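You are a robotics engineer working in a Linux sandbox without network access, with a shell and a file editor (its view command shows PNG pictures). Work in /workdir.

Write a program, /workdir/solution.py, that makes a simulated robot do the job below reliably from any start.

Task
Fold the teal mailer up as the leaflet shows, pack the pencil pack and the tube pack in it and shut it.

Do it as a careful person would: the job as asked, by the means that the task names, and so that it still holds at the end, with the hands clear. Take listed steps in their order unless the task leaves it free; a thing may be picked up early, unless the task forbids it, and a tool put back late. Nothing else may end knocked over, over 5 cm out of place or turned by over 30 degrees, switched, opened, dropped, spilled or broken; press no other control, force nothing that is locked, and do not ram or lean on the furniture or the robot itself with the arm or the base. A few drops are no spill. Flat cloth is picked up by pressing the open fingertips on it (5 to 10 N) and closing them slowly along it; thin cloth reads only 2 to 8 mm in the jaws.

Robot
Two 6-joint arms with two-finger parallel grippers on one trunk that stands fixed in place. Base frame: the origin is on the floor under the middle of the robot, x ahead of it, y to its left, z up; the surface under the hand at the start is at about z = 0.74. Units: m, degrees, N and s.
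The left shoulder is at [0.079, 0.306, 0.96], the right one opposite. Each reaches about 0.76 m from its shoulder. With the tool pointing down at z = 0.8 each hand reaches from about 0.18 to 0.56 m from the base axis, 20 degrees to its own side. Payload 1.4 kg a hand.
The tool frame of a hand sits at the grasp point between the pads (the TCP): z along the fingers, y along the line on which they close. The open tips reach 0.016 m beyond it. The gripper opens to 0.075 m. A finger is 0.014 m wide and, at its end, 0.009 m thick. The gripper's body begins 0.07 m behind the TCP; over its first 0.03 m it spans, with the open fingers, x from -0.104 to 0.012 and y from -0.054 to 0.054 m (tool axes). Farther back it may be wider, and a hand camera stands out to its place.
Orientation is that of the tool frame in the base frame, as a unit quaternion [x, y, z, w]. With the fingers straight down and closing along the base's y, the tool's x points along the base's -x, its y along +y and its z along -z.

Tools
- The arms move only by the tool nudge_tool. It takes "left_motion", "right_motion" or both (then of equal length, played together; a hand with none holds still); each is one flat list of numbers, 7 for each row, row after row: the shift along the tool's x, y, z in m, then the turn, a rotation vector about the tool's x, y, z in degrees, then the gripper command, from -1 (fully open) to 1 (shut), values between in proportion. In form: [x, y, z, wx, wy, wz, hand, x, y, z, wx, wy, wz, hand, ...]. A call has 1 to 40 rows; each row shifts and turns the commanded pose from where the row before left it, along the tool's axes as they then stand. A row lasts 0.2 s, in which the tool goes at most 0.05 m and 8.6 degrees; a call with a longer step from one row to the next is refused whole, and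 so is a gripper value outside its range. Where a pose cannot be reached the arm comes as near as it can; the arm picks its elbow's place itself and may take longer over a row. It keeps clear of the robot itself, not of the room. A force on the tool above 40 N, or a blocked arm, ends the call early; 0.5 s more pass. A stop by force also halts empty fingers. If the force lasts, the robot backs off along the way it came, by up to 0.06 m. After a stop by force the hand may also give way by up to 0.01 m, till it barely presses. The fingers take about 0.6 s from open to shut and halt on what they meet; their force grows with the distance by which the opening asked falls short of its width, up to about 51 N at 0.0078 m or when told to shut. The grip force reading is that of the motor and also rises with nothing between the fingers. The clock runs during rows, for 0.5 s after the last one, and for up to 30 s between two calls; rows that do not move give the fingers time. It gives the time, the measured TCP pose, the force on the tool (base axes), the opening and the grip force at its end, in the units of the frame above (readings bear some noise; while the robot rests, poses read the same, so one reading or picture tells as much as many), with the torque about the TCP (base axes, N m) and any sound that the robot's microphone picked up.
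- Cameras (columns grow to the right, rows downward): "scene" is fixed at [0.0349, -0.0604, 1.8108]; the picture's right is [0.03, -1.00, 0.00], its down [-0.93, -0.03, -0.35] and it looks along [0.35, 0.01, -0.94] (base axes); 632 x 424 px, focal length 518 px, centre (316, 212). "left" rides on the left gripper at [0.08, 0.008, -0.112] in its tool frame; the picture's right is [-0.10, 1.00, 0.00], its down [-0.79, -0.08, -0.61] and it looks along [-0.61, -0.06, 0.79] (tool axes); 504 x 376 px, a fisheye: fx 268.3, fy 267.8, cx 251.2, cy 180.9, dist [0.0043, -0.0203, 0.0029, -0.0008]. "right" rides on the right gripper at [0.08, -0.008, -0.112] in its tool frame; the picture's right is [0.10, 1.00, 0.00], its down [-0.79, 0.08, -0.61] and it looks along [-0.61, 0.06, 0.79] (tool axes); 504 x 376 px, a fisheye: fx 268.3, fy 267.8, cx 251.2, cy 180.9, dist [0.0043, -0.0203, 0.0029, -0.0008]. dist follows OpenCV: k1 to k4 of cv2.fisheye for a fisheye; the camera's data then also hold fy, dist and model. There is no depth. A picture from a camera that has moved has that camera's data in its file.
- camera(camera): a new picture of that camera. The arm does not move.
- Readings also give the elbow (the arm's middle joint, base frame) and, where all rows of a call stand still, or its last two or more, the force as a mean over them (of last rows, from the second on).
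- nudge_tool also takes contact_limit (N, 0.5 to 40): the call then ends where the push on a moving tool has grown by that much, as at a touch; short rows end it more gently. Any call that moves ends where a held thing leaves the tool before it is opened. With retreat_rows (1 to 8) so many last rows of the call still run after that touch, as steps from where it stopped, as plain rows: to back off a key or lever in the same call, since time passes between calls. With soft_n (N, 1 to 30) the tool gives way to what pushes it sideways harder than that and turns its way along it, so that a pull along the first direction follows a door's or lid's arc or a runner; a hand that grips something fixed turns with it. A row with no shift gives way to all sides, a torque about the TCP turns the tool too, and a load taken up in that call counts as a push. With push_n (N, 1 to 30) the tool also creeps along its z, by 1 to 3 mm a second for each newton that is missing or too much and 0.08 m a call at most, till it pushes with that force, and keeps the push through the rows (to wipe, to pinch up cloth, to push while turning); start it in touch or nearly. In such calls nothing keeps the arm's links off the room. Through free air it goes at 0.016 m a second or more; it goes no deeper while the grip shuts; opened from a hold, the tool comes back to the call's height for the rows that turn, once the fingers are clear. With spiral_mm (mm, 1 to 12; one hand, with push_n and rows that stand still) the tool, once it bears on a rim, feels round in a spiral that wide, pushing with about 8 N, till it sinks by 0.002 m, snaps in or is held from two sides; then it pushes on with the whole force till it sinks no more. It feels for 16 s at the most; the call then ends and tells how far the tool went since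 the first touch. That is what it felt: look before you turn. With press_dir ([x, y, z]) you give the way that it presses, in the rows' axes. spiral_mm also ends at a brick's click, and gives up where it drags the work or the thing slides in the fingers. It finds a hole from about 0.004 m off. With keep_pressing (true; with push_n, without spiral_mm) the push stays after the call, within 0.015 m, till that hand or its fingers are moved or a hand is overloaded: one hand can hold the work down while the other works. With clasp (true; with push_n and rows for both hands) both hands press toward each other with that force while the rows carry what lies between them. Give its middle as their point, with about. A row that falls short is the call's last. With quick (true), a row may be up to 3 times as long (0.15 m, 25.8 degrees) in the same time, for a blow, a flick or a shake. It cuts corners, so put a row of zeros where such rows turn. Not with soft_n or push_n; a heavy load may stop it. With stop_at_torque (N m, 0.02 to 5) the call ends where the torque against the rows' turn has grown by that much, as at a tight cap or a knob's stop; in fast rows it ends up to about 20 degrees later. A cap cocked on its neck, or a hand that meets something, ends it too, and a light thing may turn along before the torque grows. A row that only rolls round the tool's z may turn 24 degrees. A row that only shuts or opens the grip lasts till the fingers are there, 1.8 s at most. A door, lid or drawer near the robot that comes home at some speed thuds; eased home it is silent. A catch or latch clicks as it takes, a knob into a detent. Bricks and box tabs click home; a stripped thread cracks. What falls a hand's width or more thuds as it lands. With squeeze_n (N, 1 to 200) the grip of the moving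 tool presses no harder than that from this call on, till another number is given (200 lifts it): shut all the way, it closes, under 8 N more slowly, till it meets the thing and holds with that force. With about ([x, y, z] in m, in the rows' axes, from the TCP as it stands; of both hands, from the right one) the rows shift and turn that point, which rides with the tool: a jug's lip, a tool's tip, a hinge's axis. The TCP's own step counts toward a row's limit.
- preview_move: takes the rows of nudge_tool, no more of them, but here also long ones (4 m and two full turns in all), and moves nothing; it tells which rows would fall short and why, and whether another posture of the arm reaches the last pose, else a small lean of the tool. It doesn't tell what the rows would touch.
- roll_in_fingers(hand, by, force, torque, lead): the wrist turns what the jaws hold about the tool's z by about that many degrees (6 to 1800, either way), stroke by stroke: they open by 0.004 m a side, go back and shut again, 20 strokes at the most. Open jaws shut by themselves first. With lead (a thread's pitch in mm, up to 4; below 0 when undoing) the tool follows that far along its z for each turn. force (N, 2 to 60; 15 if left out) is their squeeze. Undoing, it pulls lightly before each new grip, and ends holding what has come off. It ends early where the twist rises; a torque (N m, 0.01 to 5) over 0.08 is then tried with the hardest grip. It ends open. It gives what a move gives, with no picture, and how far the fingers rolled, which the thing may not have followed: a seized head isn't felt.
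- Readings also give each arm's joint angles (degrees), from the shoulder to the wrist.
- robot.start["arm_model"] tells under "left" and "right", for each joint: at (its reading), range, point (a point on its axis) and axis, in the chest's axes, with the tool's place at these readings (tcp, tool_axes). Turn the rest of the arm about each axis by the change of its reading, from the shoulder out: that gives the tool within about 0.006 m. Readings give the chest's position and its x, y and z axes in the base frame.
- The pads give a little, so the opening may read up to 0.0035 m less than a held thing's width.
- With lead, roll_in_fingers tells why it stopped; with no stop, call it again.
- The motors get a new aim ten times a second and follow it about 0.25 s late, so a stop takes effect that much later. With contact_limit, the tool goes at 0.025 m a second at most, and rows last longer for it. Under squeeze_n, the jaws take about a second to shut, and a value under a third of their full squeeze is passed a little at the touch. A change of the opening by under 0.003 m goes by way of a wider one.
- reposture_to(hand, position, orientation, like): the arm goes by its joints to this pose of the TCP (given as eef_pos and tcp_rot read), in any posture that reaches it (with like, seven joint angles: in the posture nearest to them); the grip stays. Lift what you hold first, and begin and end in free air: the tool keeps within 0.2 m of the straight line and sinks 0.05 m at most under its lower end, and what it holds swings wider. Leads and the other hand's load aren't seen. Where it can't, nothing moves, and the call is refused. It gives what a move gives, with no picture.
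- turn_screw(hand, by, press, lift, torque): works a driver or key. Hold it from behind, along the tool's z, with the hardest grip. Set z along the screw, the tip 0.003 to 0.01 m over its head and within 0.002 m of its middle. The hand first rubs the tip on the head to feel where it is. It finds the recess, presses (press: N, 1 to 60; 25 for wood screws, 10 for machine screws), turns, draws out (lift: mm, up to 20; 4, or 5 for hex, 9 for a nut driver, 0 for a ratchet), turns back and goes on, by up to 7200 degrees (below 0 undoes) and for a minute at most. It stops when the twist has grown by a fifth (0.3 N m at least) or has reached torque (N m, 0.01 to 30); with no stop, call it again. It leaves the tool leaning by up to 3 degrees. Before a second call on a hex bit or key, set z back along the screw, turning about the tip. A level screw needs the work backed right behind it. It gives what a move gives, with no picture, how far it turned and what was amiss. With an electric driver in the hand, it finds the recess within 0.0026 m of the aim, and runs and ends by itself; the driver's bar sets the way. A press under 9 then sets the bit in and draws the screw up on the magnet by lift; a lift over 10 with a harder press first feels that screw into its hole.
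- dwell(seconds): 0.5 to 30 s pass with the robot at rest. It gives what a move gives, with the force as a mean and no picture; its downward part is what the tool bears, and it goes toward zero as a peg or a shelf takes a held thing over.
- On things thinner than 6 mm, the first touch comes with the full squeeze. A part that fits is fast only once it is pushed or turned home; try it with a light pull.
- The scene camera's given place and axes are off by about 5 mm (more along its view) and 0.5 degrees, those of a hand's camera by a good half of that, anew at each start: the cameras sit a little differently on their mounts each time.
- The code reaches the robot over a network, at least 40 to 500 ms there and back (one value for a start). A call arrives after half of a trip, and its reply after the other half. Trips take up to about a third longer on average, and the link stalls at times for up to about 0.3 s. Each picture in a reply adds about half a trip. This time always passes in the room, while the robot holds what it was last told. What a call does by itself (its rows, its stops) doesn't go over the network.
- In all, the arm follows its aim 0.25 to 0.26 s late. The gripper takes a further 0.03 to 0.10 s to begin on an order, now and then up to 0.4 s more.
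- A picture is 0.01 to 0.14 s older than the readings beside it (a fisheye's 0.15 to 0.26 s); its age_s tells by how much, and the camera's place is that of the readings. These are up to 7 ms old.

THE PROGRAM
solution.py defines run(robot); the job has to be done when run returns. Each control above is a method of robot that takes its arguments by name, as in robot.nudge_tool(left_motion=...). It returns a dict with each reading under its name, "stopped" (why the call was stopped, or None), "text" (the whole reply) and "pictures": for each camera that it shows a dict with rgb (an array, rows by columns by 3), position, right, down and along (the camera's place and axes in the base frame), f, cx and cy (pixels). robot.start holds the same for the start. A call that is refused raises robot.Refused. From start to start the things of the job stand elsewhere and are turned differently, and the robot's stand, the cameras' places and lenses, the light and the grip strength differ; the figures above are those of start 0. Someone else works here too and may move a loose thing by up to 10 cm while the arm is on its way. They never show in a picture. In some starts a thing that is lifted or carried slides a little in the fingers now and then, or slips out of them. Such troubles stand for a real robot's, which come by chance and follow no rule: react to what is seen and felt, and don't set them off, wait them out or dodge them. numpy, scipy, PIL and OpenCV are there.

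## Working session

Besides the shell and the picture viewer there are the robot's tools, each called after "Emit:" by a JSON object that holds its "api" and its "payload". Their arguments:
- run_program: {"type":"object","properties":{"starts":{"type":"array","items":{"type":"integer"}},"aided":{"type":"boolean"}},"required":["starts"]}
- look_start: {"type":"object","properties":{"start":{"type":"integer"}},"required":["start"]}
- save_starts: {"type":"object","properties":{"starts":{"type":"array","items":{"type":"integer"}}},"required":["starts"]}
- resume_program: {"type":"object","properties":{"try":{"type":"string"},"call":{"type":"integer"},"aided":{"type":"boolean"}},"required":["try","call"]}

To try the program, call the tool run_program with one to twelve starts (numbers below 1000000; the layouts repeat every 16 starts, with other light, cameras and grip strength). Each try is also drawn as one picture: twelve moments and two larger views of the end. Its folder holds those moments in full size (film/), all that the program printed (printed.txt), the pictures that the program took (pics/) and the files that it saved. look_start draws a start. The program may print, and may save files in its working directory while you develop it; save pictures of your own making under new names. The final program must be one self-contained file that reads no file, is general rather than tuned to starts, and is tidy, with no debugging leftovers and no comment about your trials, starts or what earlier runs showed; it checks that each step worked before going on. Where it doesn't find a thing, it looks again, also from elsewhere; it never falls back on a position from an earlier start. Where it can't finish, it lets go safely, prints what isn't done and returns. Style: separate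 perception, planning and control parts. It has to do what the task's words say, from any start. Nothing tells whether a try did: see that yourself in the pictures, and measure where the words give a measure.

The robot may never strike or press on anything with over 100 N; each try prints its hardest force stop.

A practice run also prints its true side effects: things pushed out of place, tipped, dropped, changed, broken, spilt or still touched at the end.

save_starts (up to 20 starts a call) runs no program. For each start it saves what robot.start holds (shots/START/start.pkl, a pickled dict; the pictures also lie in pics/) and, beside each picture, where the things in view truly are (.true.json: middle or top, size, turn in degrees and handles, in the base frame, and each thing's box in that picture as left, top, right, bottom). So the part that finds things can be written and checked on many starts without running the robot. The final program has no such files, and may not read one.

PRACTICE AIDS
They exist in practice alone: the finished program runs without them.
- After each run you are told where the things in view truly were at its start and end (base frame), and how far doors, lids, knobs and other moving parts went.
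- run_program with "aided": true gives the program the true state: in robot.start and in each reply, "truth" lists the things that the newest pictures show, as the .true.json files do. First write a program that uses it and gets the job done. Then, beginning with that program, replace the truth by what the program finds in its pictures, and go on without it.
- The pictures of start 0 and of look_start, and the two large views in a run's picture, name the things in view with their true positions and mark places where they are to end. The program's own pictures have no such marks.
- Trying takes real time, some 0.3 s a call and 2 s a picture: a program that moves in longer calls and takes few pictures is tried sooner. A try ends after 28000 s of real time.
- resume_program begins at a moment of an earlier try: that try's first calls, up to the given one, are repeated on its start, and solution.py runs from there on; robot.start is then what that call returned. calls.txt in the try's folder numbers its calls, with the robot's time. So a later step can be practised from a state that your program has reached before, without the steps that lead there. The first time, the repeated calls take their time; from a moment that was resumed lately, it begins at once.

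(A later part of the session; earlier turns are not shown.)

```bash
cd /workdir; cat src/b_perception.py src/c_control.py
```

```text
from a_geometry import *
# ======================================================================================
# Perception
# ======================================================================================


class Picture:
    """A picture with its camera model and the colour channels that the fits use."""

    def __init__(self, data):
        self.rgb = np.asarray(data["rgb"])
        left, _, right = np.linalg.svd(np.column_stack([data["right"], data["down"], data["along"]]))
        self.given = pose(data["position"], left @ right)
        self.focal = np.array([data["f"], data.get("fy", data["f"])], float)
        self.centre = np.array([data["cx"], data["cy"]], float)
        self.dist = np.array(data["dist"]) if data.get("model") == "fisheye" else None
        colour = cv2.GaussianBlur(self.rgb.astype(np.float32), (0, 0), 0.6)
        self.grey = colour.mean(2)
        self.shade = np.log(self.grey + 12)
        cyan = (colour[..., 1] + colour[..., 2]) / 2
        self.chroma = cyan - colour[..., 0]
        self.teal = self.chroma / (cyan + 12)

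    def _stretch(self, t):
        k, t2 = self.dist, t * t
        return 1 + t2 * (k[0] + t2 * (k[1] + t2 * (k[2] + t2 * k[3])))

    def project(self, T, points):
        X = (np.asarray(points, float) - T[:3, 3]) @ T[:3, :3]
        if self.dist is None:
            return X[..., :2] / np.maximum(X[..., 2:], 1e-3) * self.focal + self.centre
        r = np.linalg.norm(X[..., :2], axis=-1, keepdims=True) + 1e-12
        t = np.minimum(np.arctan2(r, X[..., 2:]), 1.7)
        return X[..., :2] / r * t * self._stretch(t) * self.focal + self.centre

    def rays(self, T, pixels):
        m = (np.asarray(pixels, float) - self.centre) / self.focal
        if self.dist is None:
            return unit(np.concatenate([m, np.ones(m.shape[:-1] + (1,))], -1)) @ T[:3, :3].T
        t = d = np.linalg.norm(m, axis=-1, keepdims=True) + 1e-12
        for _ in range(8):
            t = d / self._stretch(t)
        return np.concatenate([m / d * np.sin(t), np.cos(t)], -1) @ T[:3, :3].T

    def on_level(self, T, pixels, height):
        rays = self.rays(T, pixels)
        return T[:3, 3] + rays * (height - T[2, 3]) / np.minimum(rays[..., 2:], -1e-3)

    @staticmethod
    def read(channel, pixels, outside=0.0):
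        return map_coordinates(channel, [pixels[..., 1], pixels[..., 0]], order=1, cval=outside)


def nominal_mount(hand):
    s = SIDE[hand]
    return pose([0.0803, s * 0.0078, -0.1116], frame([-0.6091, -s * 0.0598, 0.7908], np.array([-s * 0.0977, 0.9952, 0])))


def find_mount(picture, hand):
    """Where the camera sits on its gripper, from the outline of the open fingers."""
    outlines = (([[5, 3.33, 18.57], [5, 8.37, -9.78], [5, 27.06, -55]], (8, 8), 1),
                ([[-2.85, 0, 18.57], [-40.74, 2.28, -20], [-60.83, 4.41, -40]], (8, 4), -1),
                ([[4, 0, 18.57], [4, 3.33, 18.57]], (2,), 1))
    points, tangents = [], []
    for s in (1, -1):
        for corners, counts, sense in outlines:
            corners = np.array(corners, float)
            for a, b, count in zip(corners[:-1], corners[1:], counts):
                for t in np.arange(1, count + 1) / (count + 1):
                    points.append((a + (b - a) * t + [0, 37.5, 0]) * [MM, s * MM, MM])
                    tangents.append(unit((b - a) * sense * s * [1, s, 1]))
    points, tangents = np.array(points), np.array(tangents)
    scale = np.array([3 * MM] * 3 + [np.radians(0.25)] * 3)
    nominal, x = nominal_mount(hand), np.zeros(6)
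    for reach in (14, 10, 6, 3, 3):
        T = nudged(nominal, x * scale)
        pixels = picture.project(T, points)
        normals = unit((picture.project(T, points + tangents * MM) - pixels)[:, ::-1] * [1, -1])
        t = np.arange(-reach - 1, reach + 1.01, 0.25)
        profile = picture.read(picture.grey, pixels[:, None] + t[:, None] * normals[:, None])
        rise = profile[:, 8:] - profile[:, :-8]
        best, top = rise.argmax(1), rise.max(1)
        good = (top > 25) & (best > 0) & (best < rise.shape[1] - 1)
        weight = np.maximum(rise - 0.6 * top[:, None], 0) * (abs(np.arange(rise.shape[1]) - best[:, None]) < 8)
        found = pixels + normals * ((weight @ t[4:-4]) / (weight.sum(1) + 1e-9))[:, None]

        def misfit(y):
            gaps = ((picture.project(nudged(nominal, y * scale), points) - found) * normals).sum(1)
            return np.concatenate([gaps * good / 0.3, y])

        x = least_squares(misfit, x, loss="soft_l1", f_scale=2).x
    return nudged(nominal, x * scale)


def gripper_solids(opening):
    """Convex pieces of a gripper in its tool frame, each as its corner points."""
    finger = np.array([[6, 0, 19], [6, 4, 19], [-5, 0, 19], [-5, 4, 19], [6, 28, -57], [6, 0, -57], [0, 28, -72], [0, 0, -72],
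                       [-42, 0, -20], [-42, 10, -20], [-100, 0, -52], [-100, 22, -57]]) * MM
    body = np.array([[x, y, z] for x in (-104, 8) for y in (-52, 52) for z in (-70, -100)]) * MM
    return [(finger + [0, opening / 2, 0]) * [1, s, 1] for s in (1, -1)] + [body]


def robot_mask(picture, camera, arms, own=None):
    """True where the picture is clear of the robot. arms: hand -> (joint angles, tool pose, opening)."""
    hidden = np.zeros(picture.grey.shape, np.uint8)
    for hand, (q, tool, opening) in arms.items():
        drawn = np.zeros_like(hidden)
        for solid in gripper_solids(opening):
            corners = apply(tool, solid)
            filled = np.concatenate([corners, ((corners[:, None] + corners) / 2).reshape(-1, 3)])
            filled = filled[(filled - camera[:3, 3]) @ camera[:3, 2] > -0.01]
            if len(filled) > 2:
                cv2.fillConvexPoly(drawn, cv2.convexHull(np.round(picture.project(camera, filled)).astype(np.int32)), 1)
        joints = KINEMATICS[hand].chain(q)[1]
        rods = [(joints[5], apply(tool, [-0.044, 0, -0.1]), 0.045), (joints[3], joints[5], 0.05)]
        if hand != own:
            rods += [(joints[1], joints[2], 0.05), (joints[2], joints[3], 0.05),
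                     (apply(tool, [0, 0, -0.11]), apply(tool, [0.085, 0, -0.118]), 0.025)]
        for a, b, radius in rods:
            for p in np.linspace(a, b, 10):
                away = p - camera[:3, 3]
                if away @ camera[:3, 2] > 0.02:
                    size = picture.focal[0] * np.arcsin(min(radius / np.linalg.norm(away), 1.0))
                    cv2.circle(drawn, tuple(int(c) for c in picture.project(camera, p)), int(size), 1, -1)
        grow = 7 if hand == own or own is None else 21
        hidden |= cv2.dilate(drawn, np.ones((grow, grow), np.uint8))
    if picture.dist is not None:
        rows, columns = np.indices(hidden.shape)
        hidden[np.hypot(columns - picture.centre[0], rows - picture.centre[1]) > 268] = 1
    hidden[:3], hidden[-3:], hidden[:, :3], hidden[:, -3:] = 1, 1, 1, 1
    return hidden == 0


def _outline_samples():
    rows = []
    for k, panel in enumerate(PANELS):
        for side, (a, b) in enumerate(zip(panel.outline, np.roll(panel.outline, -1, 0))):
            count = max(1, int(np.linalg.norm(b - a) / (4 * MM)))
            for t in (np.arange(count) + 0.5) / count:
                p = a + (b - a) * t
                beyond = p + panel.normals[side] * MM
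                joined = [j for j, other in enumerate(PANELS) if side in panel.creases and j != k
                          and (PARENT[j] == k or PARENT[k] == j) and other.contains(beyond)]
                if not (panel.name == "front" and abs(p[0]) < 12 * MM and p[1] < -0.1):
                    rows.append((k, p, panel.along[side], panel.normals[side], joined[0] if joined else -1))
    return [np.array(column) for column in zip(*rows)]


EDGE_PANEL, EDGE_POINT, EDGE_ALONG, EDGE_NORMAL, EDGE_JOINED = _outline_samples()


def cast(poses, eye, rays):
    """For rays from the eye, the distance to each panel's near face (infinite where it is missed)."""
    depth = np.full((len(rays), len(PANELS)), np.inf)
    for k, (panel, T) in enumerate(zip(PANELS, poses)):
        origin, local = (eye - T[:3, 3]) @ T[:3, :3], rays @ T[:3, :3]
        t = (np.sign(origin[2]) * CARD / 2 - origin[2]) / (local[:, 2] + 1e-12)
        hit = (t > 0) & panel.contains(origin + t[:, None] * local)
        depth[hit, k] = t[hit]
    return depth


class Outline:
    """The borders of the mailer's teal faces that a camera should see."""

    def __init__(self, picture, camera, poses, clear):
        eye = camera[:3, 3]
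        facing = ((eye - poses[:, :3, 3]) * poses[:, :3, 2]).sum(1)
        R, sense = poses[EDGE_PANEL, :3, :3], np.sign(facing)[EDGE_PANEL]
        points = np.einsum("nij,nj->ni", R, EDGE_POINT + np.outer(sense, UP) * CARD / 2) + poses[EDGE_PANEL, :3, 3]
        pixels = picture.project(camera, points)
        outward = picture.project(camera, points + np.einsum("nij,nj->ni", R, EDGE_NORMAL) * MM) - pixels
        along = picture.project(camera, points + np.einsum("nij,nj->ni", R, EDGE_ALONG) * MM) - pixels
        normals = unit(along[:, ::-1] * [1, -1])
        spread = (outward * normals).sum(1)
        normals *= np.sign(spread)[:, None]
        rows = np.arange(len(points))
        inside = cast(poses, eye, picture.rays(camera, pixels - 2 * normals))
        beyond = cast(poses, eye, picture.rays(camera, pixels + 3 * normals))
        own = inside[rows, EDGE_PANEL]
        open_air = np.isinf(beyond.min(1))
        crease = EDGE_JOINED >= 0
        covered = beyond.min(1) < np.linalg.norm(points - eye, axis=1) - 6 * MM
        keep = np.isfinite(own) & (own <= inside.min(1) + 1e-4) & ~covered & (abs(spread) > 0.05)
        keep &= open_air | ~crease & (beyond.min(1) > own + 8 * MM)
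        free = clear.astype(np.float32)
        keep &= (picture.read(free, pixels - 2 * normals) > 0.99) & (picture.read(free, pixels + 2 * normals) > 0.99)
        self.panel, self.points, self.pixels = EDGE_PANEL[keep], points[keep], pixels[keep]
        self.normals, self.open_air, self.crease = normals[keep], open_air[keep], crease[keep]
        self.weight = np.minimum(np.linalg.norm(along[keep], axis=1), 1.0) * np.where(self.crease, 0.4, 1.0)
        moved = picture.project(camera, self.points[:, None] + np.eye(3) * 1e-5) - self.pixels[:, None]
        self.gain = np.einsum("nij,nj->ni", moved, self.normals) / 1e-5

    def response(self, picture, clear, reach):
        """How much each place on each border's normal looks like the end of a teal face."""
        t = np.arange(-reach - 3, reach + 3.01, 0.5)
        line = self.pixels[:, None] + t[:, None] * self.normals[:, None]
        teal, chroma, shade = (picture.read(c, line) for c in (picture.teal, picture.chroma, picture.shade))
        free = picture.read(clear.astype(np.float32), line)[:, 6:-6] > 0.99
        inner, outer = teal[:, 2:-10], np.minimum(teal[:, 8:-4], teal[:, 11:-1])
        fall = (chroma[:, 4:-8] - chroma[:, 8:-4]) / (np.maximum(chroma[:, 2:-10], 0) + 8)
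        ends = np.clip(fall, 0, 1) * np.clip((inner - outer) / 0.25, 0, 1)
        step = np.clip(abs(shade[:, 4:-8] - shade[:, 8:-4]) * 1.5, 0, 0.5) * ~self.open_air[:, None]
        strength = np.maximum(ends, step) * np.clip((np.minimum(inner, teal[:, :-12]) - 0.15) / 0.1, 0, 1)
        return t[6:-6], strength * free


class Belief:
    """Gaussian belief about the mailer's place and creases, and the errors of arms and scene camera."""

    PLACE, ANGLES, SCENE, SIZE = slice(0, 6), slice(6, 22), slice(34, 40), 46
    JOINTS = {"left": slice(22, 28), "right": slice(28, 34)}
    LOCAL = slice(40, 46)
    LOCAL_SPREAD = np.array([2.5 * MM] * 3 + [np.radians(0.5)] * 3)

    def __init__(self):
        self.x = np.zeros(self.SIZE)
        spread = np.zeros(self.SIZE)
        spread[self.PLACE] = [0.02, 0.02, 0.3 * MM, 0.002, 0.002, 0.1]
        spread[self.ANGLES] = np.radians(0.3)
        spread[22:34] = np.radians([1, 1.5, 1.5, 2, 1.5, 1.5] * 2)
        spread[self.SCENE] = [5 * MM, 5 * MM, 10 * MM] + [np.radians(0.5)] * 3
        spread[self.LOCAL] = self.LOCAL_SPREAD
        self.P = np.diag(spread ** 2)

    def place(self, x=None):
        p = (self.x if x is None else x)[self.PLACE]
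        return pose(p[:3] + [0, 0, TABLE], exp_rot([p[3], p[4], 0]) @ exp_rot([0, 0, p[5]]))

    def angle(self, name):
        return float(np.degrees(self.x[self.ANGLES][INDEX[name] - 1]))

    def _loosen(self, k, value, spread):
        self.x[k] = value
        self.P[k, :], self.P[:, k] = 0, 0
        self.P[k, k] = spread ** 2

    def expect_angle(self, name, degrees, spread):
        self._loosen(self.ANGLES.start + INDEX[name] - 1, np.radians(degrees), np.radians(spread))

    def expect_place(self, M, shift, degrees):
        values = (M[0, 3], M[1, 3], 0, 0, 0, np.radians(yaw_of(M)))
        for k, spread in enumerate((shift, shift, 0.3 * MM, 0.004, 0.004, np.radians(degrees))):
            self._loosen(k, values[k], spread)

    def disturb(self, shift, degrees):
        for k, spread in ((0, shift), (1, shift), (5, np.radians(degrees))):
            self.P[k, k] += spread ** 2

    def tool(self, hand, q, x=None):
        x = self.x if x is None else x
        return nudged(KINEMATICS[hand].forward(q + x[self.JOINTS[hand]]), x[self.LOCAL])


class Sighting:
    """One picture, explained by the belief's state."""

    def __init__(self, belief, picture, arms, hand=None, mount=None):
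        self.belief, self.picture, self.hand, self.mount = belief, picture, hand, mount
        self.q = arms[hand][0] if hand else None
        for k, spread in zip(range(belief.LOCAL.start, belief.SIZE), belief.LOCAL_SPREAD):
            belief._loosen(k, 0.0, spread)
        seen = {h: (q + belief.x[belief.JOINTS[h]], belief.tool(h, q), opening) for h, (q, opening) in arms.items()}
        self.clear = robot_mask(picture, self.camera(belief.x), seen, hand)

    def camera(self, x):
        if self.hand:
            return self.belief.tool(self.hand, self.q, x) @ self.mount
        return nudged(self.picture.given, x[Belief.SCENE])

    def outline(self, x):
        """The visible borders at state x, and how far each moves across itself per unit of the state."""
        b, camera = self.belief, self.camera(x)
        poses = panel_poses(b.place(x), x[b.ANGLES])
        o = Outline(self.picture, camera, poses, self.clear)

        def about(origin):
            return np.hstack([o.gain, np.cross(o.points - origin, o.gain)])

        J = np.zeros((len(o.points), b.SIZE))
        J[:, b.PLACE] = about(b.place(x)[:3, 3])
        for k, panel in enumerate(PANELS[1:], 1):
            moment = np.cross(o.points - apply(poses[k], panel.hinge), o.gain)
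            J[:, b.ANGLES.start + k - 1] = moment @ (poses[k][:3, :3] @ panel.axis) * CARRIED[o.panel, k - 1]
        if self.hand:
            J[:, b.LOCAL] = -about(b.tool(self.hand, self.q, x)[:3, 3])
            J[:, b.JOINTS[self.hand]] = J[:, b.LOCAL] @ KINEMATICS[self.hand].jacobian(self.q + x[b.JOINTS[self.hand]])
        else:
            J[:, b.SCENE] = -about(camera[:3, 3])
        return o, J

    def search(self, x, random, trials=150):
        """The best of many guesses, each built by trusting a few edges in turn."""
        o, J = self.outline(x)
        if len(J) < 10:
            return x
        P0 = self.belief.P
        reach = float(np.clip(np.ceil(2.5 * np.sqrt(((J @ P0) * J).sum(1).max())), 4, 70))
        t, strength = o.response(self.picture, self.clear, reach)
        peaks = strength * (strength >= np.roll(strength, 1, 1)) * (strength >= np.roll(strength, -1, 1)) * (strength > 0.2)
        wide = cv2.GaussianBlur(cv2.dilate(np.minimum(strength * 2, 1).astype(np.float32), np.ones((1, 3))), (9, 1), 2)
        rows, best, best_score = np.arange(len(J)), x, -np.inf
        information = np.linalg.inv(P0)
        for _ in range(trials):
            d, P = self.belief.x - x, P0.copy()
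            for _ in range(14):
                variance = ((J @ P) * J).sum(1) + 1
                i = random.choice(len(J), p=np.minimum(variance, 30) / np.minimum(variance, 30).sum())
                odds = peaks[i] * np.exp(-0.5 * (t - J[i] @ d) ** 2 / variance[i])
                if random.random() * (odds.sum() + 0.03) < odds.sum():
                    gain = P @ J[i] / variance[i]
                    d = d + gain * (random.choice(t, p=odds / odds.sum()) - J[i] @ d)
                    P -= np.outer(gain, gain) * variance[i]
            column = np.clip(np.round((J @ d - t[0]) * 2).astype(int), 0, len(t) - 1)
            off = x + d - self.belief.x
            score = wide[rows, column] @ o.weight - 0.5 * off @ information @ off
            if score > best_score:
                best, best_score = x + d, score
        return best

    def refine(self, x, widths=(4, 3, 2, 1.5, 1, 1)):
        """Pull the borders onto the nearest edges; gives the state, its covariance and each border's match."""
        information = np.linalg.inv(self.belief.P)
        for width in widths:
            o, J = self.outline(x)
            t, strength = o.response(self.picture, self.clear, 3 * width + 1)
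            best = (strength * np.exp(-0.5 * (t / (1.5 * width)) ** 2)).argmax(1)
            top = strength[np.arange(len(J)), best]
            near = np.maximum(strength - 0.6 * top[:, None], 0) * (abs(t - t[best][:, None]) <= 1.5)
            gap = near @ t / (near.sum(1) + 1e-9)
            found = np.clip(top * 4 - 0.4, 0, 1)
            d = np.zeros(len(x))
            for _ in range(3):
                match = found / (1 + ((gap - J @ d) / width) ** 2)
                w = match * o.weight / 1.5 ** 2
                A = information + J.T @ (J * w[:, None])
                d = np.linalg.solve(A, J.T @ (w * gap) + information @ (self.belief.x - x))
            x = x + d
        return x, np.linalg.inv(A), o, match

    def fit(self, random):
        x = self.refine(self.search(self.belief.x, random), (4, 3))[0]
        return self.refine(self.search(x, random, 60))
from b2_planning import *
# ======================================================================================
# Control
# ======================================================================================


class Arm:
    """What one arm was told and what it read, and how both differ from where the tool truly is."""

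    def __init__(self, hand, belief, reply):
        self.hand, self.belief, self.kinematics = hand, belief, KINEMATICS[hand]
        self.local, self.drift = np.zeros(6), np.zeros(6)
        self.take(reply)
        self.restart(self.width)

    def take(self, reply):
        self.read = pose(reply[self.hand + "_eef_pos"], Rotation.from_quat(reply[self.hand + "_tcp_rot"]).as_matrix())
        q = self.kinematics.solve(self.read)
        self.q = np.radians(np.delete(reply[self.hand + "_joint angles"], 2)) if q is None else q
        self.width = reply[self.hand + "_gripper_width"]
        self.force = np.array(reply[self.hand + "_force"])

    def restart(self, opening):
        self.told, self.way = self.read, Way(self.pose, opening)

    @property
    def offsets(self):
        return self.belief.x[Belief.JOINTS[self.hand]]

    @property
    def pose(self):
        return nudged(self.kinematics.forward(self.q + self.offsets), self.local)

    def joints_for(self, T):
        q = self.kinematics.solve(nudged(T, -self.local))
        if q is None or (q - self.offsets < Kinematics.LOW).any() or (q - self.offsets > Kinematics.HIGH).any():
            raise Setback(f"the {self.hand} hand cannot reach {np.round(T[:3, 3], 3)}")
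        return q - self.offsets

    def rows(self, ways, shift, degrees, hold):
        """Commanded poses and grips along the ways, led on for the joints' friction and give."""
        path, last = [], self.way
        for way in ways:
            way.opening = last.opening if way.opening is None else way.opening
            count = max(steps(last.T, way.T, shift, degrees), int(np.linalg.norm(way.force - last.force) / 5) + 1)
            path += [last.toward(way, (i + 1) / count) for i in range(count)]
            last = way
        joints = [self.joints_for(way.T) for way in [self.way] + path]
        rows, told = [], self.told
        for way, before, q in zip(path, joints, joints[1:]):
            self.drift = np.clip(self.drift + (q - before) / np.radians(0.1), -1, 1)
            aim = self.kinematics.forward(q + SAG + STICTION * self.drift + self.kinematics.jacobian(q).T @ way.wrench() / STIFFNESS)
            count = steps(told, aim, 0.049, 8.5)
            grip = float(np.clip(1 - 2 * way.opening / OPEN, -1, 1))
            rows += [(between(told, aim, (i + 1) / count), grip) for i in range(count)]
            told = aim
        self.way = last
        return rows + rows[-1:] * hold


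class Rig:
    """The robot's two arms and three cameras."""

    def __init__(self, robot):
        self.robot, self.belief = robot, Belief()
        self.random = np.random.default_rng(0)
        self.arms = {hand: Arm(hand, self.belief, robot.start) for hand in HANDS}
        self.mounts = {hand: find_mount(Picture(robot.start["pictures"][hand]), hand) for hand in HANDS}

    def move(self, ways, shift=0.04, degrees=8, hold=0, **options):
        """Move one hand or both along their ways."""
        rows = {hand: self.arms[hand].rows(way if isinstance(way, list) else [way], shift, degrees, hold)
                for hand, way in ways.items()}
        length = max(map(len, rows.values()))
        for first in range(0, length, 40):
            motions = {}
            for hand, path in rows.items():
                arm, numbers = self.arms[hand], []
                for T, grip in (path + path[-1:] * (length - len(path)))[first:first + 40]:
                    step = inverse(arm.told) @ T
                    numbers += [*step[:3, 3], *np.degrees(log_rot(step[:3, :3])), grip]
                    arm.told = T
                motions[hand + "_motion"] = [round(float(n), 6) for n in numbers]
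            self._take(self.robot.nudge_tool(**motions, **options))

    def obstacles(self):
        return mailer_points(self.belief.place(), self.belief.x[Belief.ANGLES])

    def route(self, hand, goal):
        arm = self.arms[hand]
        goal.opening = arm.way.opening if goal.opening is None else goal.opening
        return route(hand, arm.way, goal, self.obstacles(), self.arms[OTHER[hand]].pose)

    def _take(self, reply):
        trouble = reply["stopped"]
        for hand, arm in self.arms.items():
            arm.take(reply)
            short = [reply[key] for key in reply if key.startswith(hand) and "out of reach" in key]
            if reply["stopped"] or short:
                arm.restart(arm.way.opening)
                trouble = trouble or f"the {hand} hand fell short: {short[0]}"
        if trouble:
            raise Setback(trouble)

    def sight(self, camera):
        picture = Picture(self.robot.camera(camera=camera)["pictures"][camera])
        arms = {hand: (arm.q, arm.width) for hand, arm in self.arms.items()}
        return Sighting(self.belief, picture, arms, *((camera, self.mounts[camera]) if camera in HANDS else ()))

    def accept(self, sighting, x, P):
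        """Take over a fit; the arms' ways keep meaning the poses that the arms are in."""
        before = {hand: arm.pose for hand, arm in self.arms.items()}
        self.belief.x, self.belief.P = x, P
        if sighting.hand:
            self.arms[sighting.hand].local = x[Belief.LOCAL].copy()
        for hand, arm in self.arms.items():
            arm.way.T = arm.pose @ inverse(before[hand]) @ arm.way.T

    def look(self, camera):
        sighting = self.sight(camera)
        x, P, outline, match = sighting.fit(self.random)
        self.accept(sighting, x, P)
        return sighting, outline, match
```

```bash
cd /workdir; cat dev/lab.py dev/ops.py dev/ops2.py dev/feas.py
```

```text
"""dev harness: logs, prints truth"""
import sys,pickle; sys.path.insert(0,'/workdir/dev')
from viz import *
from c_control import *
class Spy:
    def __init__(s,r): s.r=r; s.start=r.start; s.n=0; s.ang={}; s.M=None; s.tilt=0; s.things={}; s.last=r.start; s.log=[]; s.note(r.start); s.Refused=r.Refused
    def note(s,res):
        s.fresh=set()
        for t in res.get('truth',[]):
            n=t['name'].replace('teal mailer ',''); s.things[n]=t
            if n in NAMES: s.ang[NAMES[n]]=t['now']; s.fresh.add(NAMES[n])
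            if n=='teal mailer': s.M=table_pose(*t['centre'][:2],t['yaw']); s.tilt=t['tilt']; s.z=t['centre'][2]
        if 'left_eef_pos' in res: s.last=res
    def __getattr__(s,k):
        def call(**kw):
            res=getattr(s.r,k)(**kw); s.n+=1; s.note(res)
            extra={a:b for a,b in res.items() if not a.startswith(('left_','right_','chest','left joints','right joints')) and a not in('taken','time','text','pictures','truth','stopped')}
            if extra: print('   EXTRA',extra)
            if k=='camera': s.log.append(dict(n=s.n,cam=kw['camera'],pic=res['pictures'][kw['camera']],state={k:v for k,v in s.last.items() if k not in('text','pictures','truth')},ang=dict(s.ang),fresh=s.fresh,M=s.M,tilt=s.tilt,things=dict(s.things)))
            return res
        return call
f0=lambda v:'['+' '.join('%.0f'%x for x in v)+']'
class Lab(Rig):
    def __init__(g,robot,state=None):
        g.spy=Spy(robot)
        if state:
            g.robot,g.belief,g.random=g.spy,Belief(),np.random.default_rng(0); g.arms={h:Arm(h,g.belief,robot.start) for h in HANDS}
        else: super().__init__(g.spy)
        g.views=[]; g.flex=[]; g.cheat=True
        if state:
            d=pickle.load(open(state,'rb')); g.belief.x,g.belief.P,g.mounts=d['x'],d['P'],d['mounts']
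            for h,a in g.arms.items(): a.local,a.drift,a.told,a.way=d[h]
            for k,v in d['ang'].items(): g.spy.ang.setdefault(k,v)
            g.spy.n=d['n']; g.spy.M=d['M'] if g.spy.M is None else g.spy.M
    def _take(g,reply):
        if not reply['stopped']:
            for h,a in g.arms.items(): g.flex.append((h,a.told,read_T(reply,h),np.r_[reply[h+'_force'],reply[h+'_ft_torque']],a.drift.copy(),a.way.force.copy()))
        super()._take(reply)
    def mark(g,name):
        pickle.dump(dict(x=g.belief.x,P=g.belief.P,mounts=g.mounts,ang=g.spy.ang,n=g.spy.n,M=g.spy.M,**{h:(a.local,a.drift,a.told,a.way) for h,a in g.arms.items()}),open(name+'.st','wb')); print('MARK',name,g.spy.n)
    def truth_prior(g):
        g.belief.expect_place(g.spy.M,.001,.6)
        for k,v in g.spy.ang.items(): g.belief.expect_angle(k,v,1.5 if k in g.spy.fresh or abs(v)<1 else 8)
    def look(g,c):
        if g.cheat:
            pic=Picture(g.robot.camera(camera=c)['pictures'][c]); g.truth_prior()
            s=Sighting(g.belief,pic,{h:(a.q,a.width) for h,a in g.arms.items()},*((c,g.mounts[c]) if c in HANDS else ()))
            x,P,o,m=s.fit(g.random); g.accept(s,x,P)
        else: s,o,m=super().look(c)
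        print('   look',c,len(m),'%.2f'%(m>.4).mean(),'local',f0(g.belief.x[40:43]*1e3),np.degrees(g.belief.x[43:]).round(1))
        Image.fromarray(overlay(s,g.belief.x,o,m,1.25 if c in HANDS else 1,'%d'%g.spy.n)).save('v%03d.png'%g.spy.n)
        return s,o,m
    def obstacles(g):
        if g.cheat: g.truth_prior()
        return super().obstacles()
    @property
    def M(g): return g.spy.M if g.cheat else g.belief.place()
    def st(g,tag,hands='lr',only=None):
        s=g.spy; M=s.M; out=[]
        for h,a in g.arms.items():
            if h[0] in hands:
                p=a.way.point; now=apply(inverse(M)@a.pose,p); want=apply(inverse(M)@a.way.T,p)
                out.append('|%s%s e%s F%s w%.0f g%.0f'%(h[0].upper(),f0(now*1e3),f0((now-want)*1e3),f0(M[:3,:3].T@a.force),a.width*1e3,s.last[h+'_gripper_force']))
        ang=' '.join('%s=%.0f%s'%(k,v,'' if k in s.fresh else '*') for k,v in sorted(s.ang.items()) if (abs(v)>1.5 if only is None else any(o in k for o in only)))
        print(s.n,tag,'t%.0f'%s.last['time'],f0([*M[:2,3]*1e3,yaw_of(M)])+('' if not s.tilt else 'tilt%d'%s.tilt),ang,*out)
    def snap(g,c,name=None):
        Image.fromarray(g.robot.camera(camera=c)['pictures'][c]['rgb']).save((name or 's%03d'%g.spy.n)+'.png')
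    def save(g): pickle.dump(dict(log=g.spy.log,flex=g.flex,mounts=g.mounts),open('log.pkl','wb'))
def lab(robot,fn,state=None):
    g=Lab(robot,state)
    try: fn(g)
    except Setback as e: print('SETBACK',e); g.st('end')
    finally: g.save()
from lab import *
def lean_R(out,cam,lean):
    """closing axis along out; the hand's body leans toward out"""
    return turn(np.cross(UP,out),lean)@frame(-UP,np.asarray(cam,float))
def ysign(out,cam): return np.sign(frame(-UP,np.asarray(cam,float))[:,1]@out)
def toward_robot(M,axis):
    axis=np.asarray(axis,float); return axis*-np.sign((M[:3,:3]@axis)[0])
def here(g,h,M,point): return apply(inverse(M)@g.arms[h].pose,point)
def park(g,*hands,z=.93):
    g.move({h:g.route(h,Way(pose([.30,.36*SIDE[h],z],frame(-UP,-EX)))) for h in hands})
def goto(g,h,way,rise=0.):
    g.move({h:g.route(h,way)})
def drag(g,h,p,cam,M1,N=16,op=.062):
    M=g.M; R=frame(-UP,np.asarray(cam,float)); p=np.array(p,float); pt=np.array([0,0,TIP])
    g.move({h:g.route(h,reach(M,p+[0,0,.07],R,opening=op))+[reach(M,p+[0,0,.03],R)]}); g.look(h); M=g.M
    g.move({h:[reach(M,p+[0,0,.008],R),reach(M,p+[0,0,.003],R,force=[0,0,-N])]},shift=.008); g.st('press',h[0])
    n=steps(M@pose(p),M1@pose(p),.06,25); sgn=np.sign(wrap(yaw_of(M1)-yaw_of(M)))
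    for k in range(n):
        w=here(g,h,M,pt)[2]; ways=[]
        for t in (k+np.arange(1,6)/5)/n:
            Mk=between(M,M1,t); v=Mk[:3,:3].T@(apply(Mk,p)-apply(between(M,M1,t-.01),p)); om=np.radians(wrap(yaw_of(M1)-yaw_of(M)))*.01*.06
            d=np.hypot(np.linalg.norm(v),om)+1e-9
            ways.append(reach(Mk,p+[0,0,w],R,force=v/d*.37*N+[0,0,-N],torque=UP*om/d*.06*.37*N))
        g.move({h:ways},shift=.012,degrees=5); g.st('drag',h[0])
    T=g.arms[h].pose; g.move({h:[Way(T,force=[0,0,-N/2]),Way(T),Way(shifted(T,[0,0,.07]))]},shift=.015); g.st('up',h[0])
def pinch(g,h,p,out,length,amax=42,N=27,S=9,a0=-3.5,cam=None):
    M=g.M; out=np.array(out,float); cam=toward_robot(M,np.cross(out,UP)) if cam is None else cam; d=OPEN
    p=np.array(p,float)+out*(length+.006-d-FINGER); sg=ysign(out,cam)
    pt=lambda dd: np.array([0,-sg*(dd/2+FINGER),TIP])
    def P(a,w,N=0,dd=d,op=None,q=None): return reach(M,(p if q is None else q)+[0,0,w],lean_R(out,cam,-a),pt(dd),dd if op is None else op,[0,0,-N])
    arm=g.arms[h]; now=lambda: here(g,h,M,pt(arm.width))
    g.move({h:g.route(h,P(a0,.07))+[P(a0,.022)]}); g.look(h); M=g.M
    g.move({h:P(a0,.010)},shift=.004); p-=(now()-p)*[1,1,0]*.7
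    g.move({h:P(a0,.003,1)},shift=.002); g.st('touch',h[0])
    q=now(); g.move({h:[P(a0,0,N/2,q=q),P(a0,0,N,q=q)]}); g.st('press',h[0])
    g.move({h:P(a0,0,N,d-.005,length-.002,now())},squeeze_n=S,hold=4); g.st('squeeze',h[0])
    for a in np.linspace(a0,amax,5)[1:]:
        g.move({h:P(a,0,N,arm.width,length-.006,now())},degrees=3); g.st('lift',h[0])
    q=now()
    g.move({h:[P(amax,0,N*.6,arm.width,length-.006,q),P(amax,0,N*.6,arm.width,d,q)]},hold=3,squeeze_n=200)
    g.move({h:[P(amax,0,0,q=q),P(amax,.004,q=q),P(amax-5,.025,q=q),P(0,.08,q=q)]},shift=.02); g.st('open',h[0])
def holder(g,h,p,out,lean=35,N=20,cam=None,look=True):
    """closed fingers press at p, the hand leaning toward out"""
    M=g.M; out=np.array(out,float); cam=toward_robot(M,np.cross(out,UP)) if cam is None else cam; p=np.array(p,float)
    R=lean_R(out,cam,lean); pt=np.array([0,ysign(out,cam)*FINGER,TIP]); p=p+out*FINGER*cosd(lean)
    g.move({h:g.route(h,reach(M,p+[0,0,.09],R,pt,0))+[reach(M,p+[0,0,.03],R,pt,0)]})
    if look: g.look(h); M=g.M
    g.move({h:reach(M,p+[0,0,.003],R,pt,0,[0,0,-2])},shift=.006)
    g.move({h:reach(M,here(g,h,M,pt),R,pt,0,[0,0,-N])}); g.st('hold',h[0])
def lift_off(g,h,up=.03,back=.08):
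    a=g.arms[h]; T=a.pose
    return [Way(T,point=a.way.point),Way(shifted(T,UP*up)),Way(shifted(T,UP*up-T[:3,2]*back))]
class Sweeper:
    def __init__(s,g,h,hinge,out,cam=None):
        s.g,s.h,s.M,s.out=g,h,g.M,np.array(out,float); s.hinge=np.array(hinge,float)+[0,0,.0015]
        s.cam=toward_robot(s.M,np.cross(s.out,UP)) if cam is None else cam; s.pt=np.array([0,-ysign(s.out,s.cam)*FINGER,TIP])
    def at(s,x,w,lean,F=(0,0)): return reach(s.M,s.hinge+s.out*x+UP*w,lean_R(s.out,s.cam,lean),s.pt,0,s.out*F[0]+UP*F[1])
    def polar(s,r,a,lean,F=0,Fr=0): return s.at(r*cosd(a),r*sind(a),lean,(-F*sind(a)-Fr*cosd(a),F*cosd(a)-Fr*sind(a)))
    def now(s):
        d=here(s.g,s.h,s.g.M,s.pt)-s.hinge; return 'r%.0f a%.0f'%(np.hypot(d@s.out,d[2])*1e3,np.degrees(np.arctan2(d[2],d@s.out))%360)
def clear_of_body(T):
    P=apply(T,[[0,0,.009],[.092,0,-.123],[-.05,0,-.09],[-.044,0,-.166]])
    d=np.hypot(np.maximum(P[:,0]-.153,0),np.maximum(P[:,2]-.86,0))-[.025,.025,.07,.08]
    return min(d.min(),np.hypot(T[0,3]-.06,abs(T[1,3])-.3)-.2)
GRIPS=np.array([(s*u,v,3) for s in (1,-1) for u,v in ((60,25),(60,-25),(55,-80),(55,80),(45,160),(40,232),(106,78),(106,-78),(117,28),(117,-28),(182,22),(182,-22),(100,170))])*MM
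def drag_R(h,p):
    home=unit((KINEMATICS[h].shoulder-p)*[1,1,0]+[0,.15*SIDE[h],0]); return lean_R(home,np.cross(home,UP)*-SIDE[h],22)
def plan_drag(M,M1):
    n=12; path=[between(M,M1,k/n) for k in range(n+1)]; far={}
    for h in HANDS:
        for i,p in enumerate(GRIPS):
            R=drag_R(h,apply(M,p)); k=0
            for Mk in path:
                q=apply(Mk,p); T=pose(q-R[:,2]*TIP,R)
                if q[0]<.32 or KINEMATICS[h].margin(T)<12 or clear_of_body(T)<.025 or (k==0 and KINEMATICS[h].margin(shifted(T,UP*.08))<5): break
                k+=1
            far[h,i]=k
    best=None
    for i,a in enumerate(GRIPS):
        for j,b in enumerate(GRIPS):
            k=min(far['left',i],far['right',j]); d=np.array([apply(Mk,a)-apply(Mk,b) for Mk in path[:k]]).reshape(-1,3)
            ok=d[:,1]>.13; k=k if ok.all() else int(ok.argmin())
            if k>1:
                sc=k+min(np.linalg.norm(a-b),.25)*3
                if best is None or sc>best[0]: best=(sc,path[k-1],a,b)
    return best
def drag2(g,M1,N=8):
    M=g.M; _,M2,a,b=plan_drag(M,M1); P={'left':a,'right':b}; R={h:drag_R(h,apply(M,P[h])) for h in HANDS}; I=np.eye(4); print('drag',a,b,yaw_of(M2))
    pt={h:np.array([0,FINGER*-np.sign(R[h][2,1]),TIP]) for h in HANDS}
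    W=lambda h,Mk,w,F=(0,0,0): reach(I,apply(Mk,P[h])+UP*w,R[h],pt[h],0,F)
    g.move({h:g.route(h,W(h,M,.08))+[W(h,M,.03)] for h in HANDS})
    for h in HANDS: g.look(h)
    M=g.M
    g.move({h:[W(h,M,.004),W(h,M,0,-UP*N)] for h in HANDS},shift=.008); g.st('press')
    n=max(steps(M@pose(P[h]),M2@pose(P[h]),.018,40) for h in HANDS)
    for k in range(n+1):
        ways={}; A,B=between(M,M2,k/n),between(M,M2,min(k+1,n)/n)
        for h in HANDS:
            now=here(g,h,I,pt[h]); step=apply(B,P[h])-apply(A,P[h]); lag=(apply(A,P[h])-now)*[1,1,0]
            F=unit(apply(B,P[h])-apply(between(M,M2,min(k,n-1)/n),P[h]))*.4*N+200*lag
            ways[h]=reach(I,now+step,R[h],pt[h],0,F-UP*N)
            if k%2==0: print('      ',h[0],'lag',f0(lag*1e3),'F',f0(-g.arms[h].force),end='')
        g.move(ways,shift=.01)
        if k%2==0: print('',f0([*g.M[:2,3]*1e3,yaw_of(g.M)]),f0([*B[:2,3]*1e3,yaw_of(B)]))
    g.move({h:lift_off(g,h,.06,.02) for h in HANDS},shift=.02); g.st('up')
from feas import *
class Section:
    """x outward from a crease, w up; the hand closes across the crease"""
    def __init__(s,name,h,sign,along,beta=0):
        H,o,s.L,_=FLAP[name]; s.name,s.h,s.beta=name,h,beta; s.out=np.r_[o,0.]; ax=np.cross(s.out,UP); s.cam=ax*sign; s.H=np.r_[H,0]+ax*along; s.sg=ysign(s.out,s.cam)
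    def pt(s,off): return np.array([0,s.sg*off,TIP])
    def way(s,M,x,w,lean,off=0,op=None,F=(0,0),beta=0):
        return reach(M,s.H+s.out*x+UP*w,lean_R(s.out,s.cam,lean)@turn(EY,beta),s.pt(off),op,s.out*F[0]+UP*F[1])
    def now(s,g,M,off):
        d=here(g,s.h,M,s.pt(off))-s.H; return d@s.out,d[2]
    def lean(s,g,M):
        y=(inverse(M)@g.arms[s.h].pose)[:3,1]*s.sg; return -np.degrees(np.arctan2(y[2],y@s.out))
    def held(s,M,t,r,up=0,N=0,op=0.):
        return s.way(M,r*cosd(t),CARD/2+up+r*sind(t),90-t,0,op,(0,-N),s.beta)
def best_pinch(M,name,hands=HANDS,N=26):
    res=[]
    for h in hands:
        for sg in (1,-1):
            for a in FLAP[name][3]:
                s=Section(name,h,sg,a); res.append((min([ease(h,s.way(M,.02,0,l).T,-UP*N) for l in (3,-20,-40)]+[ease(h,s.way(M,.02,.07,0).T)]),s))
    m,s=max(res,key=lambda r:r[0]); print('pinch',name,s.h,s.cam,s.H,'margin %.0f'%m); return s
def best_clamp(name,path,hands=HANDS,betas=(0,)):
    res=[]
    for h in hands:
        for sg in (1,-1):
            for a in FLAP[name][3]:
                for b in betas:
                    s=Section(name,h,sg,a,b); res.append((min([ease(h,s.held(M,t,s.L-.02).T) for M,t in path]+[ease(h,s.way(path[0][0],s.L+.012,w,38,.026,beta=b).T) for w in (0,.07)]),s))
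    m,s=max(res,key=lambda r:r[0]); print('clamp',name,s.h,s.cam,s.H,s.beta,'margin %.0f'%m); return s
def pinch2(g,s,amax=42,N=26,S=12,a0=-2.5,steps_=1):
    h=s.h; arm=g.arms[h]; M=g.M; d=OPEN; x=s.L+.006-d-FINGER; off=lambda dd:-(dd/2+FINGER)
    g.move({h:g.route(h,s.way(M,x,.07,-a0,off(d),d))+[s.way(M,x,.022,-a0,off(d))]}); g.look(h); M=g.M
    g.move({h:s.way(M,x,.010,-a0,off(d))},shift=.004); x-=(s.now(g,M,off(d))[0]-x)*.7
    g.move({h:s.way(M,x,.003,-a0,off(d),F=(0,-1))},shift=.002); g.st('touch',h[0])
    x,w=s.now(g,M,off(d)); g.move({h:[s.way(M,x,.002,-a0,off(d),F=(0,-N))]}); g.st('press lean %.1f'%s.lean(g,M),h[0])
    x,w=s.now(g,M,off(d)); g.move({h:s.way(M,x,w,-a0,off(d-.005),s.L-.005,(0,-N))},squeeze_n=S,hold=4); g.st('squeeze lean %.1f'%s.lean(g,M),h[0])
    for a in np.linspace(a0,amax,steps_+1)[1:]:
        x,w=s.now(g,M,off(arm.width)); g.move({h:s.way(M,x,w,-a,off(arm.width),s.L-.006,(0,-N))},degrees=4); g.st('lift lean %.1f'%s.lean(g,M),h[0])
    o=off(arm.width); x,w=s.now(g,M,o)
    g.move({h:s.way(M,x,w,-amax,o,d,(0,-N*.5))},hold=2,squeeze_n=200)
    g.move({h:[s.way(M,x,.003,-amax,o),s.way(M,x,.025,5-amax,o),s.way(M,x,.08,0,o)]},shift=.02); g.st('open',h[0])
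def clamp(g,s,t0,depth=.018,lean=38,gap=.036):
    h=s.h; arm=g.arms[h]; M=g.M; r=s.L-depth; low=gap/2+FINGER
    ex,ew=s.L*cosd(t0)+.0015*sind(t0),s.L*sind(t0)
    w=max(.004,ew-depth*cosd(lean)-FINGER*sind(lean)-.002); x=ex-depth*sind(lean)+FINGER*cosd(lean)+.002
    W=lambda x,w: s.way(M,x,w,lean,low,gap,beta=s.beta)
    g.move({h:g.route(h,W(x+.03,.07))+[W(x+.03,w+.008)]}); g.look(h); M=g.M
    g.move({h:[W(x+.025,w),W(x,w)]},shift=.008); g.st('under',h[0])
    t=max(t0,90-lean)+5
    mid=s.way(M,x,w+.002,lean,.005+FINGER,.010,beta=s.beta)
    g.move({h:[W(x,w).toward(mid,k/3) for k in (1,2,3)]+[s.held(M,t,r,op=.005),s.held(M,t+5,r)]},degrees=3,hold=2); g.st('clamped',h[0])
    s.M,s.t,s.r=M,t+5,r
def bend(g,s,t,M1=None,up=0,N=1,hold=0,degrees=7):
    M1=s.M if M1 is None else M1; n=max(steps(s.M,M1,.03,8),int(abs(t-s.t)/8)+1)
    g.move({s.h:[s.held(between(s.M,M1,k),s.t+(t-s.t)*k,s.r,up,N) for k in np.arange(1,n+1)/n]},degrees=degrees,hold=hold); s.M,s.t=M1,t
    g.st('bend %d lean %.0f'%(t,s.lean(g,s.M)),s.h[0])
def unclamp(g,s,gap=.03):
    g.move({s.h:s.held(s.M,s.t,s.r,op=gap)},hold=2); g.st('opened',s.h[0]); g.move({s.h:s.held(s.M,s.t,s.r+.05,op=gap)},shift=.02); g.st('off',s.h[0])
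def polar(r,a): return r*cosd(a),r*sind(a)
BACK=[(235,70,40,0),(235,17,40,0),(188,16,42,0),(*polar(180,22),52,0),(*polar(140,52),52,.5),(*polar(90,78),48,1.5),(*polar(48,90),42,3),(*polar(43,120),40,4),(*polar(43,140),38,5),(*polar(43,158),38,6)]
def stroke_ways(s,M,table):
    out=[]
    for x,w,lean,F in table:
        a=np.degrees(np.arctan2(w,x)); out.append(s.way(M,x*MM,w*MM+CARD/2,lean,-FINGER,0,(-F*sind(a),F*cosd(a)),s.beta))
    return out
def hold_way(M,p,out,cam,lean,N=0,up=0,beta=0):
    out=np.array(out,float); R=lean_R(out,cam,lean)@turn(EY,beta)
    return reach(M,np.array(p,float)+UP*up,R,np.array([0,ysign(out,cam)*FINGER,TIP]),0,-UP*N)
def wease(h,w): return ease(h,w.T,w.force)
def regrip(g,s,t0,t=88,depth=.018,gap=.04,look=True):
    """clamp a standing wall from above"""
    h=s.h; arm=g.arms[h]; M=g.M; r=s.L-depth; x=(s.L-depth/2)*cosd(t0); w=r*sind(t0)
    W=lambda up,op=gap: s.way(M,x,w+up,90-t,0,op,beta=s.beta)
    g.move({h:g.route(h,W(.06))+[W(.04)]})
    if look: g.look(h); M=g.M
    g.move({h:[W(0),W(0,gap*.6).toward(s.held(M,t,r,op=gap*.6),.3),s.held(M,t,r,op=.012),s.held(M,t,r)]},shift=.012,hold=3); g.st('clamped',h[0])
    s.M,s.t,s.r=M,t,r
def chain(s,M,th,phi,psi,d,op=0.,T=0,N=0):
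    """s: back section. wall at th, lid at phi, tuck at psi (absolute); tip d beyond the tuck crease"""
    D=lambda a:np.array([cosd(a),sind(a)])
    p=WALL*D(th)+.0995*D(phi)+d*D(psi)
    return s.way(M,p[0],p[1]+CARD/2,90-psi,0,op,T*D(phi)-[0,N],s.beta)
import sys; sys.path.insert(0,'/workdir/dev')
from ops import *
LAY={0:(.343,-.154,-101),1:(.432,.087,-90),2:(.414,0,67),3:(.352,0,-92),4:(.532,-.037,60),5:(.521,-.236,157),6:(.419,-.023,-88),7:(.317,.066,-131),8:(.302,-.113,-81),9:(.497,.101,-133),10:(.434,.147,-73),11:(.42,-.096,-115),12:(.364,-.069,-70),13:(.47,-.169,135),14:(.467,-.059,139),15:(.437,-.029,108)}
FLAP={'front':((0,-.0515),(0,-1),.058,(-.06,-.03,.03,.06)),'tuck':((0,.209),(0,1),.051,(-.035,0,.035)),'inner+':((.153,0),(1,0),.0565,(-.03,.03)),'inner-':((-.153,0),(-1,0),.0565,(-.03,.03)),
 'back':((0,.0515),(0,1),.058,(-.03,0,.03)),'wing+':((.077,.17),(1,0),.048,(0,)),'wing-':((-.077,.17),(-1,0),.048,(0,))}
def ease(h,T,F=(0,0,0)):
    K=KINEMATICS[h]; m=K.margin(T)
    if m<0: return m
    q=K.solve(T); F=np.array(F,float); qc=q+K.jacobian(q).T@np.r_[F,np.cross(T[:3,2]*TIP,F)]/STIFFNESS
    Tc=K.forward(qc)
    return min(m,np.degrees(np.minimum(qc-K.LOW,K.HIGH-qc).min()),clear_of_body(Tc)*1e3,clear_of_body(T)*1e3)
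def tool(M,p,out,cam,lean,beta=0):
    R=lean_R(out,cam,lean)@turn(EY,beta); return M@pose(p-R[:,2]*TIP,R)
def options(M,name,N=18):
    H,o,L,al=FLAP[name]; H=np.r_[H,0]; o=np.r_[o,0.]; ax=np.cross(o,UP); res=[]
    for h in HANDS:
        for s in (1,-1):
            for a in al:
                p=H+ax*a
                mp=min([ease(h,tool(M,p+o*.02,o,ax*s,l),-UP*N) for l in (3,-20,-38)]+[ease(h,tool(M,p+o*.02+UP*.07,o,ax*s,0))])
                mc=max((min(ease(h,tool(M,p+(o*cosd(t)+UP*sind(t))*.04,o,ax*s,90-t,b)) for t in (40,65,90)),b) for b in (-25,0,25))
                res.append((mp,mc[0],h,s,a,mc[1]))
    return max(r[0] for r in res),max(r[1] for r in res)
if __name__=='__main__':
    for k,l in LAY.items():
        M=table_pose(*l); print(k,l,' '.join('%s %d/%d'%(n,*options(M,n)) for n in FLAP))
```

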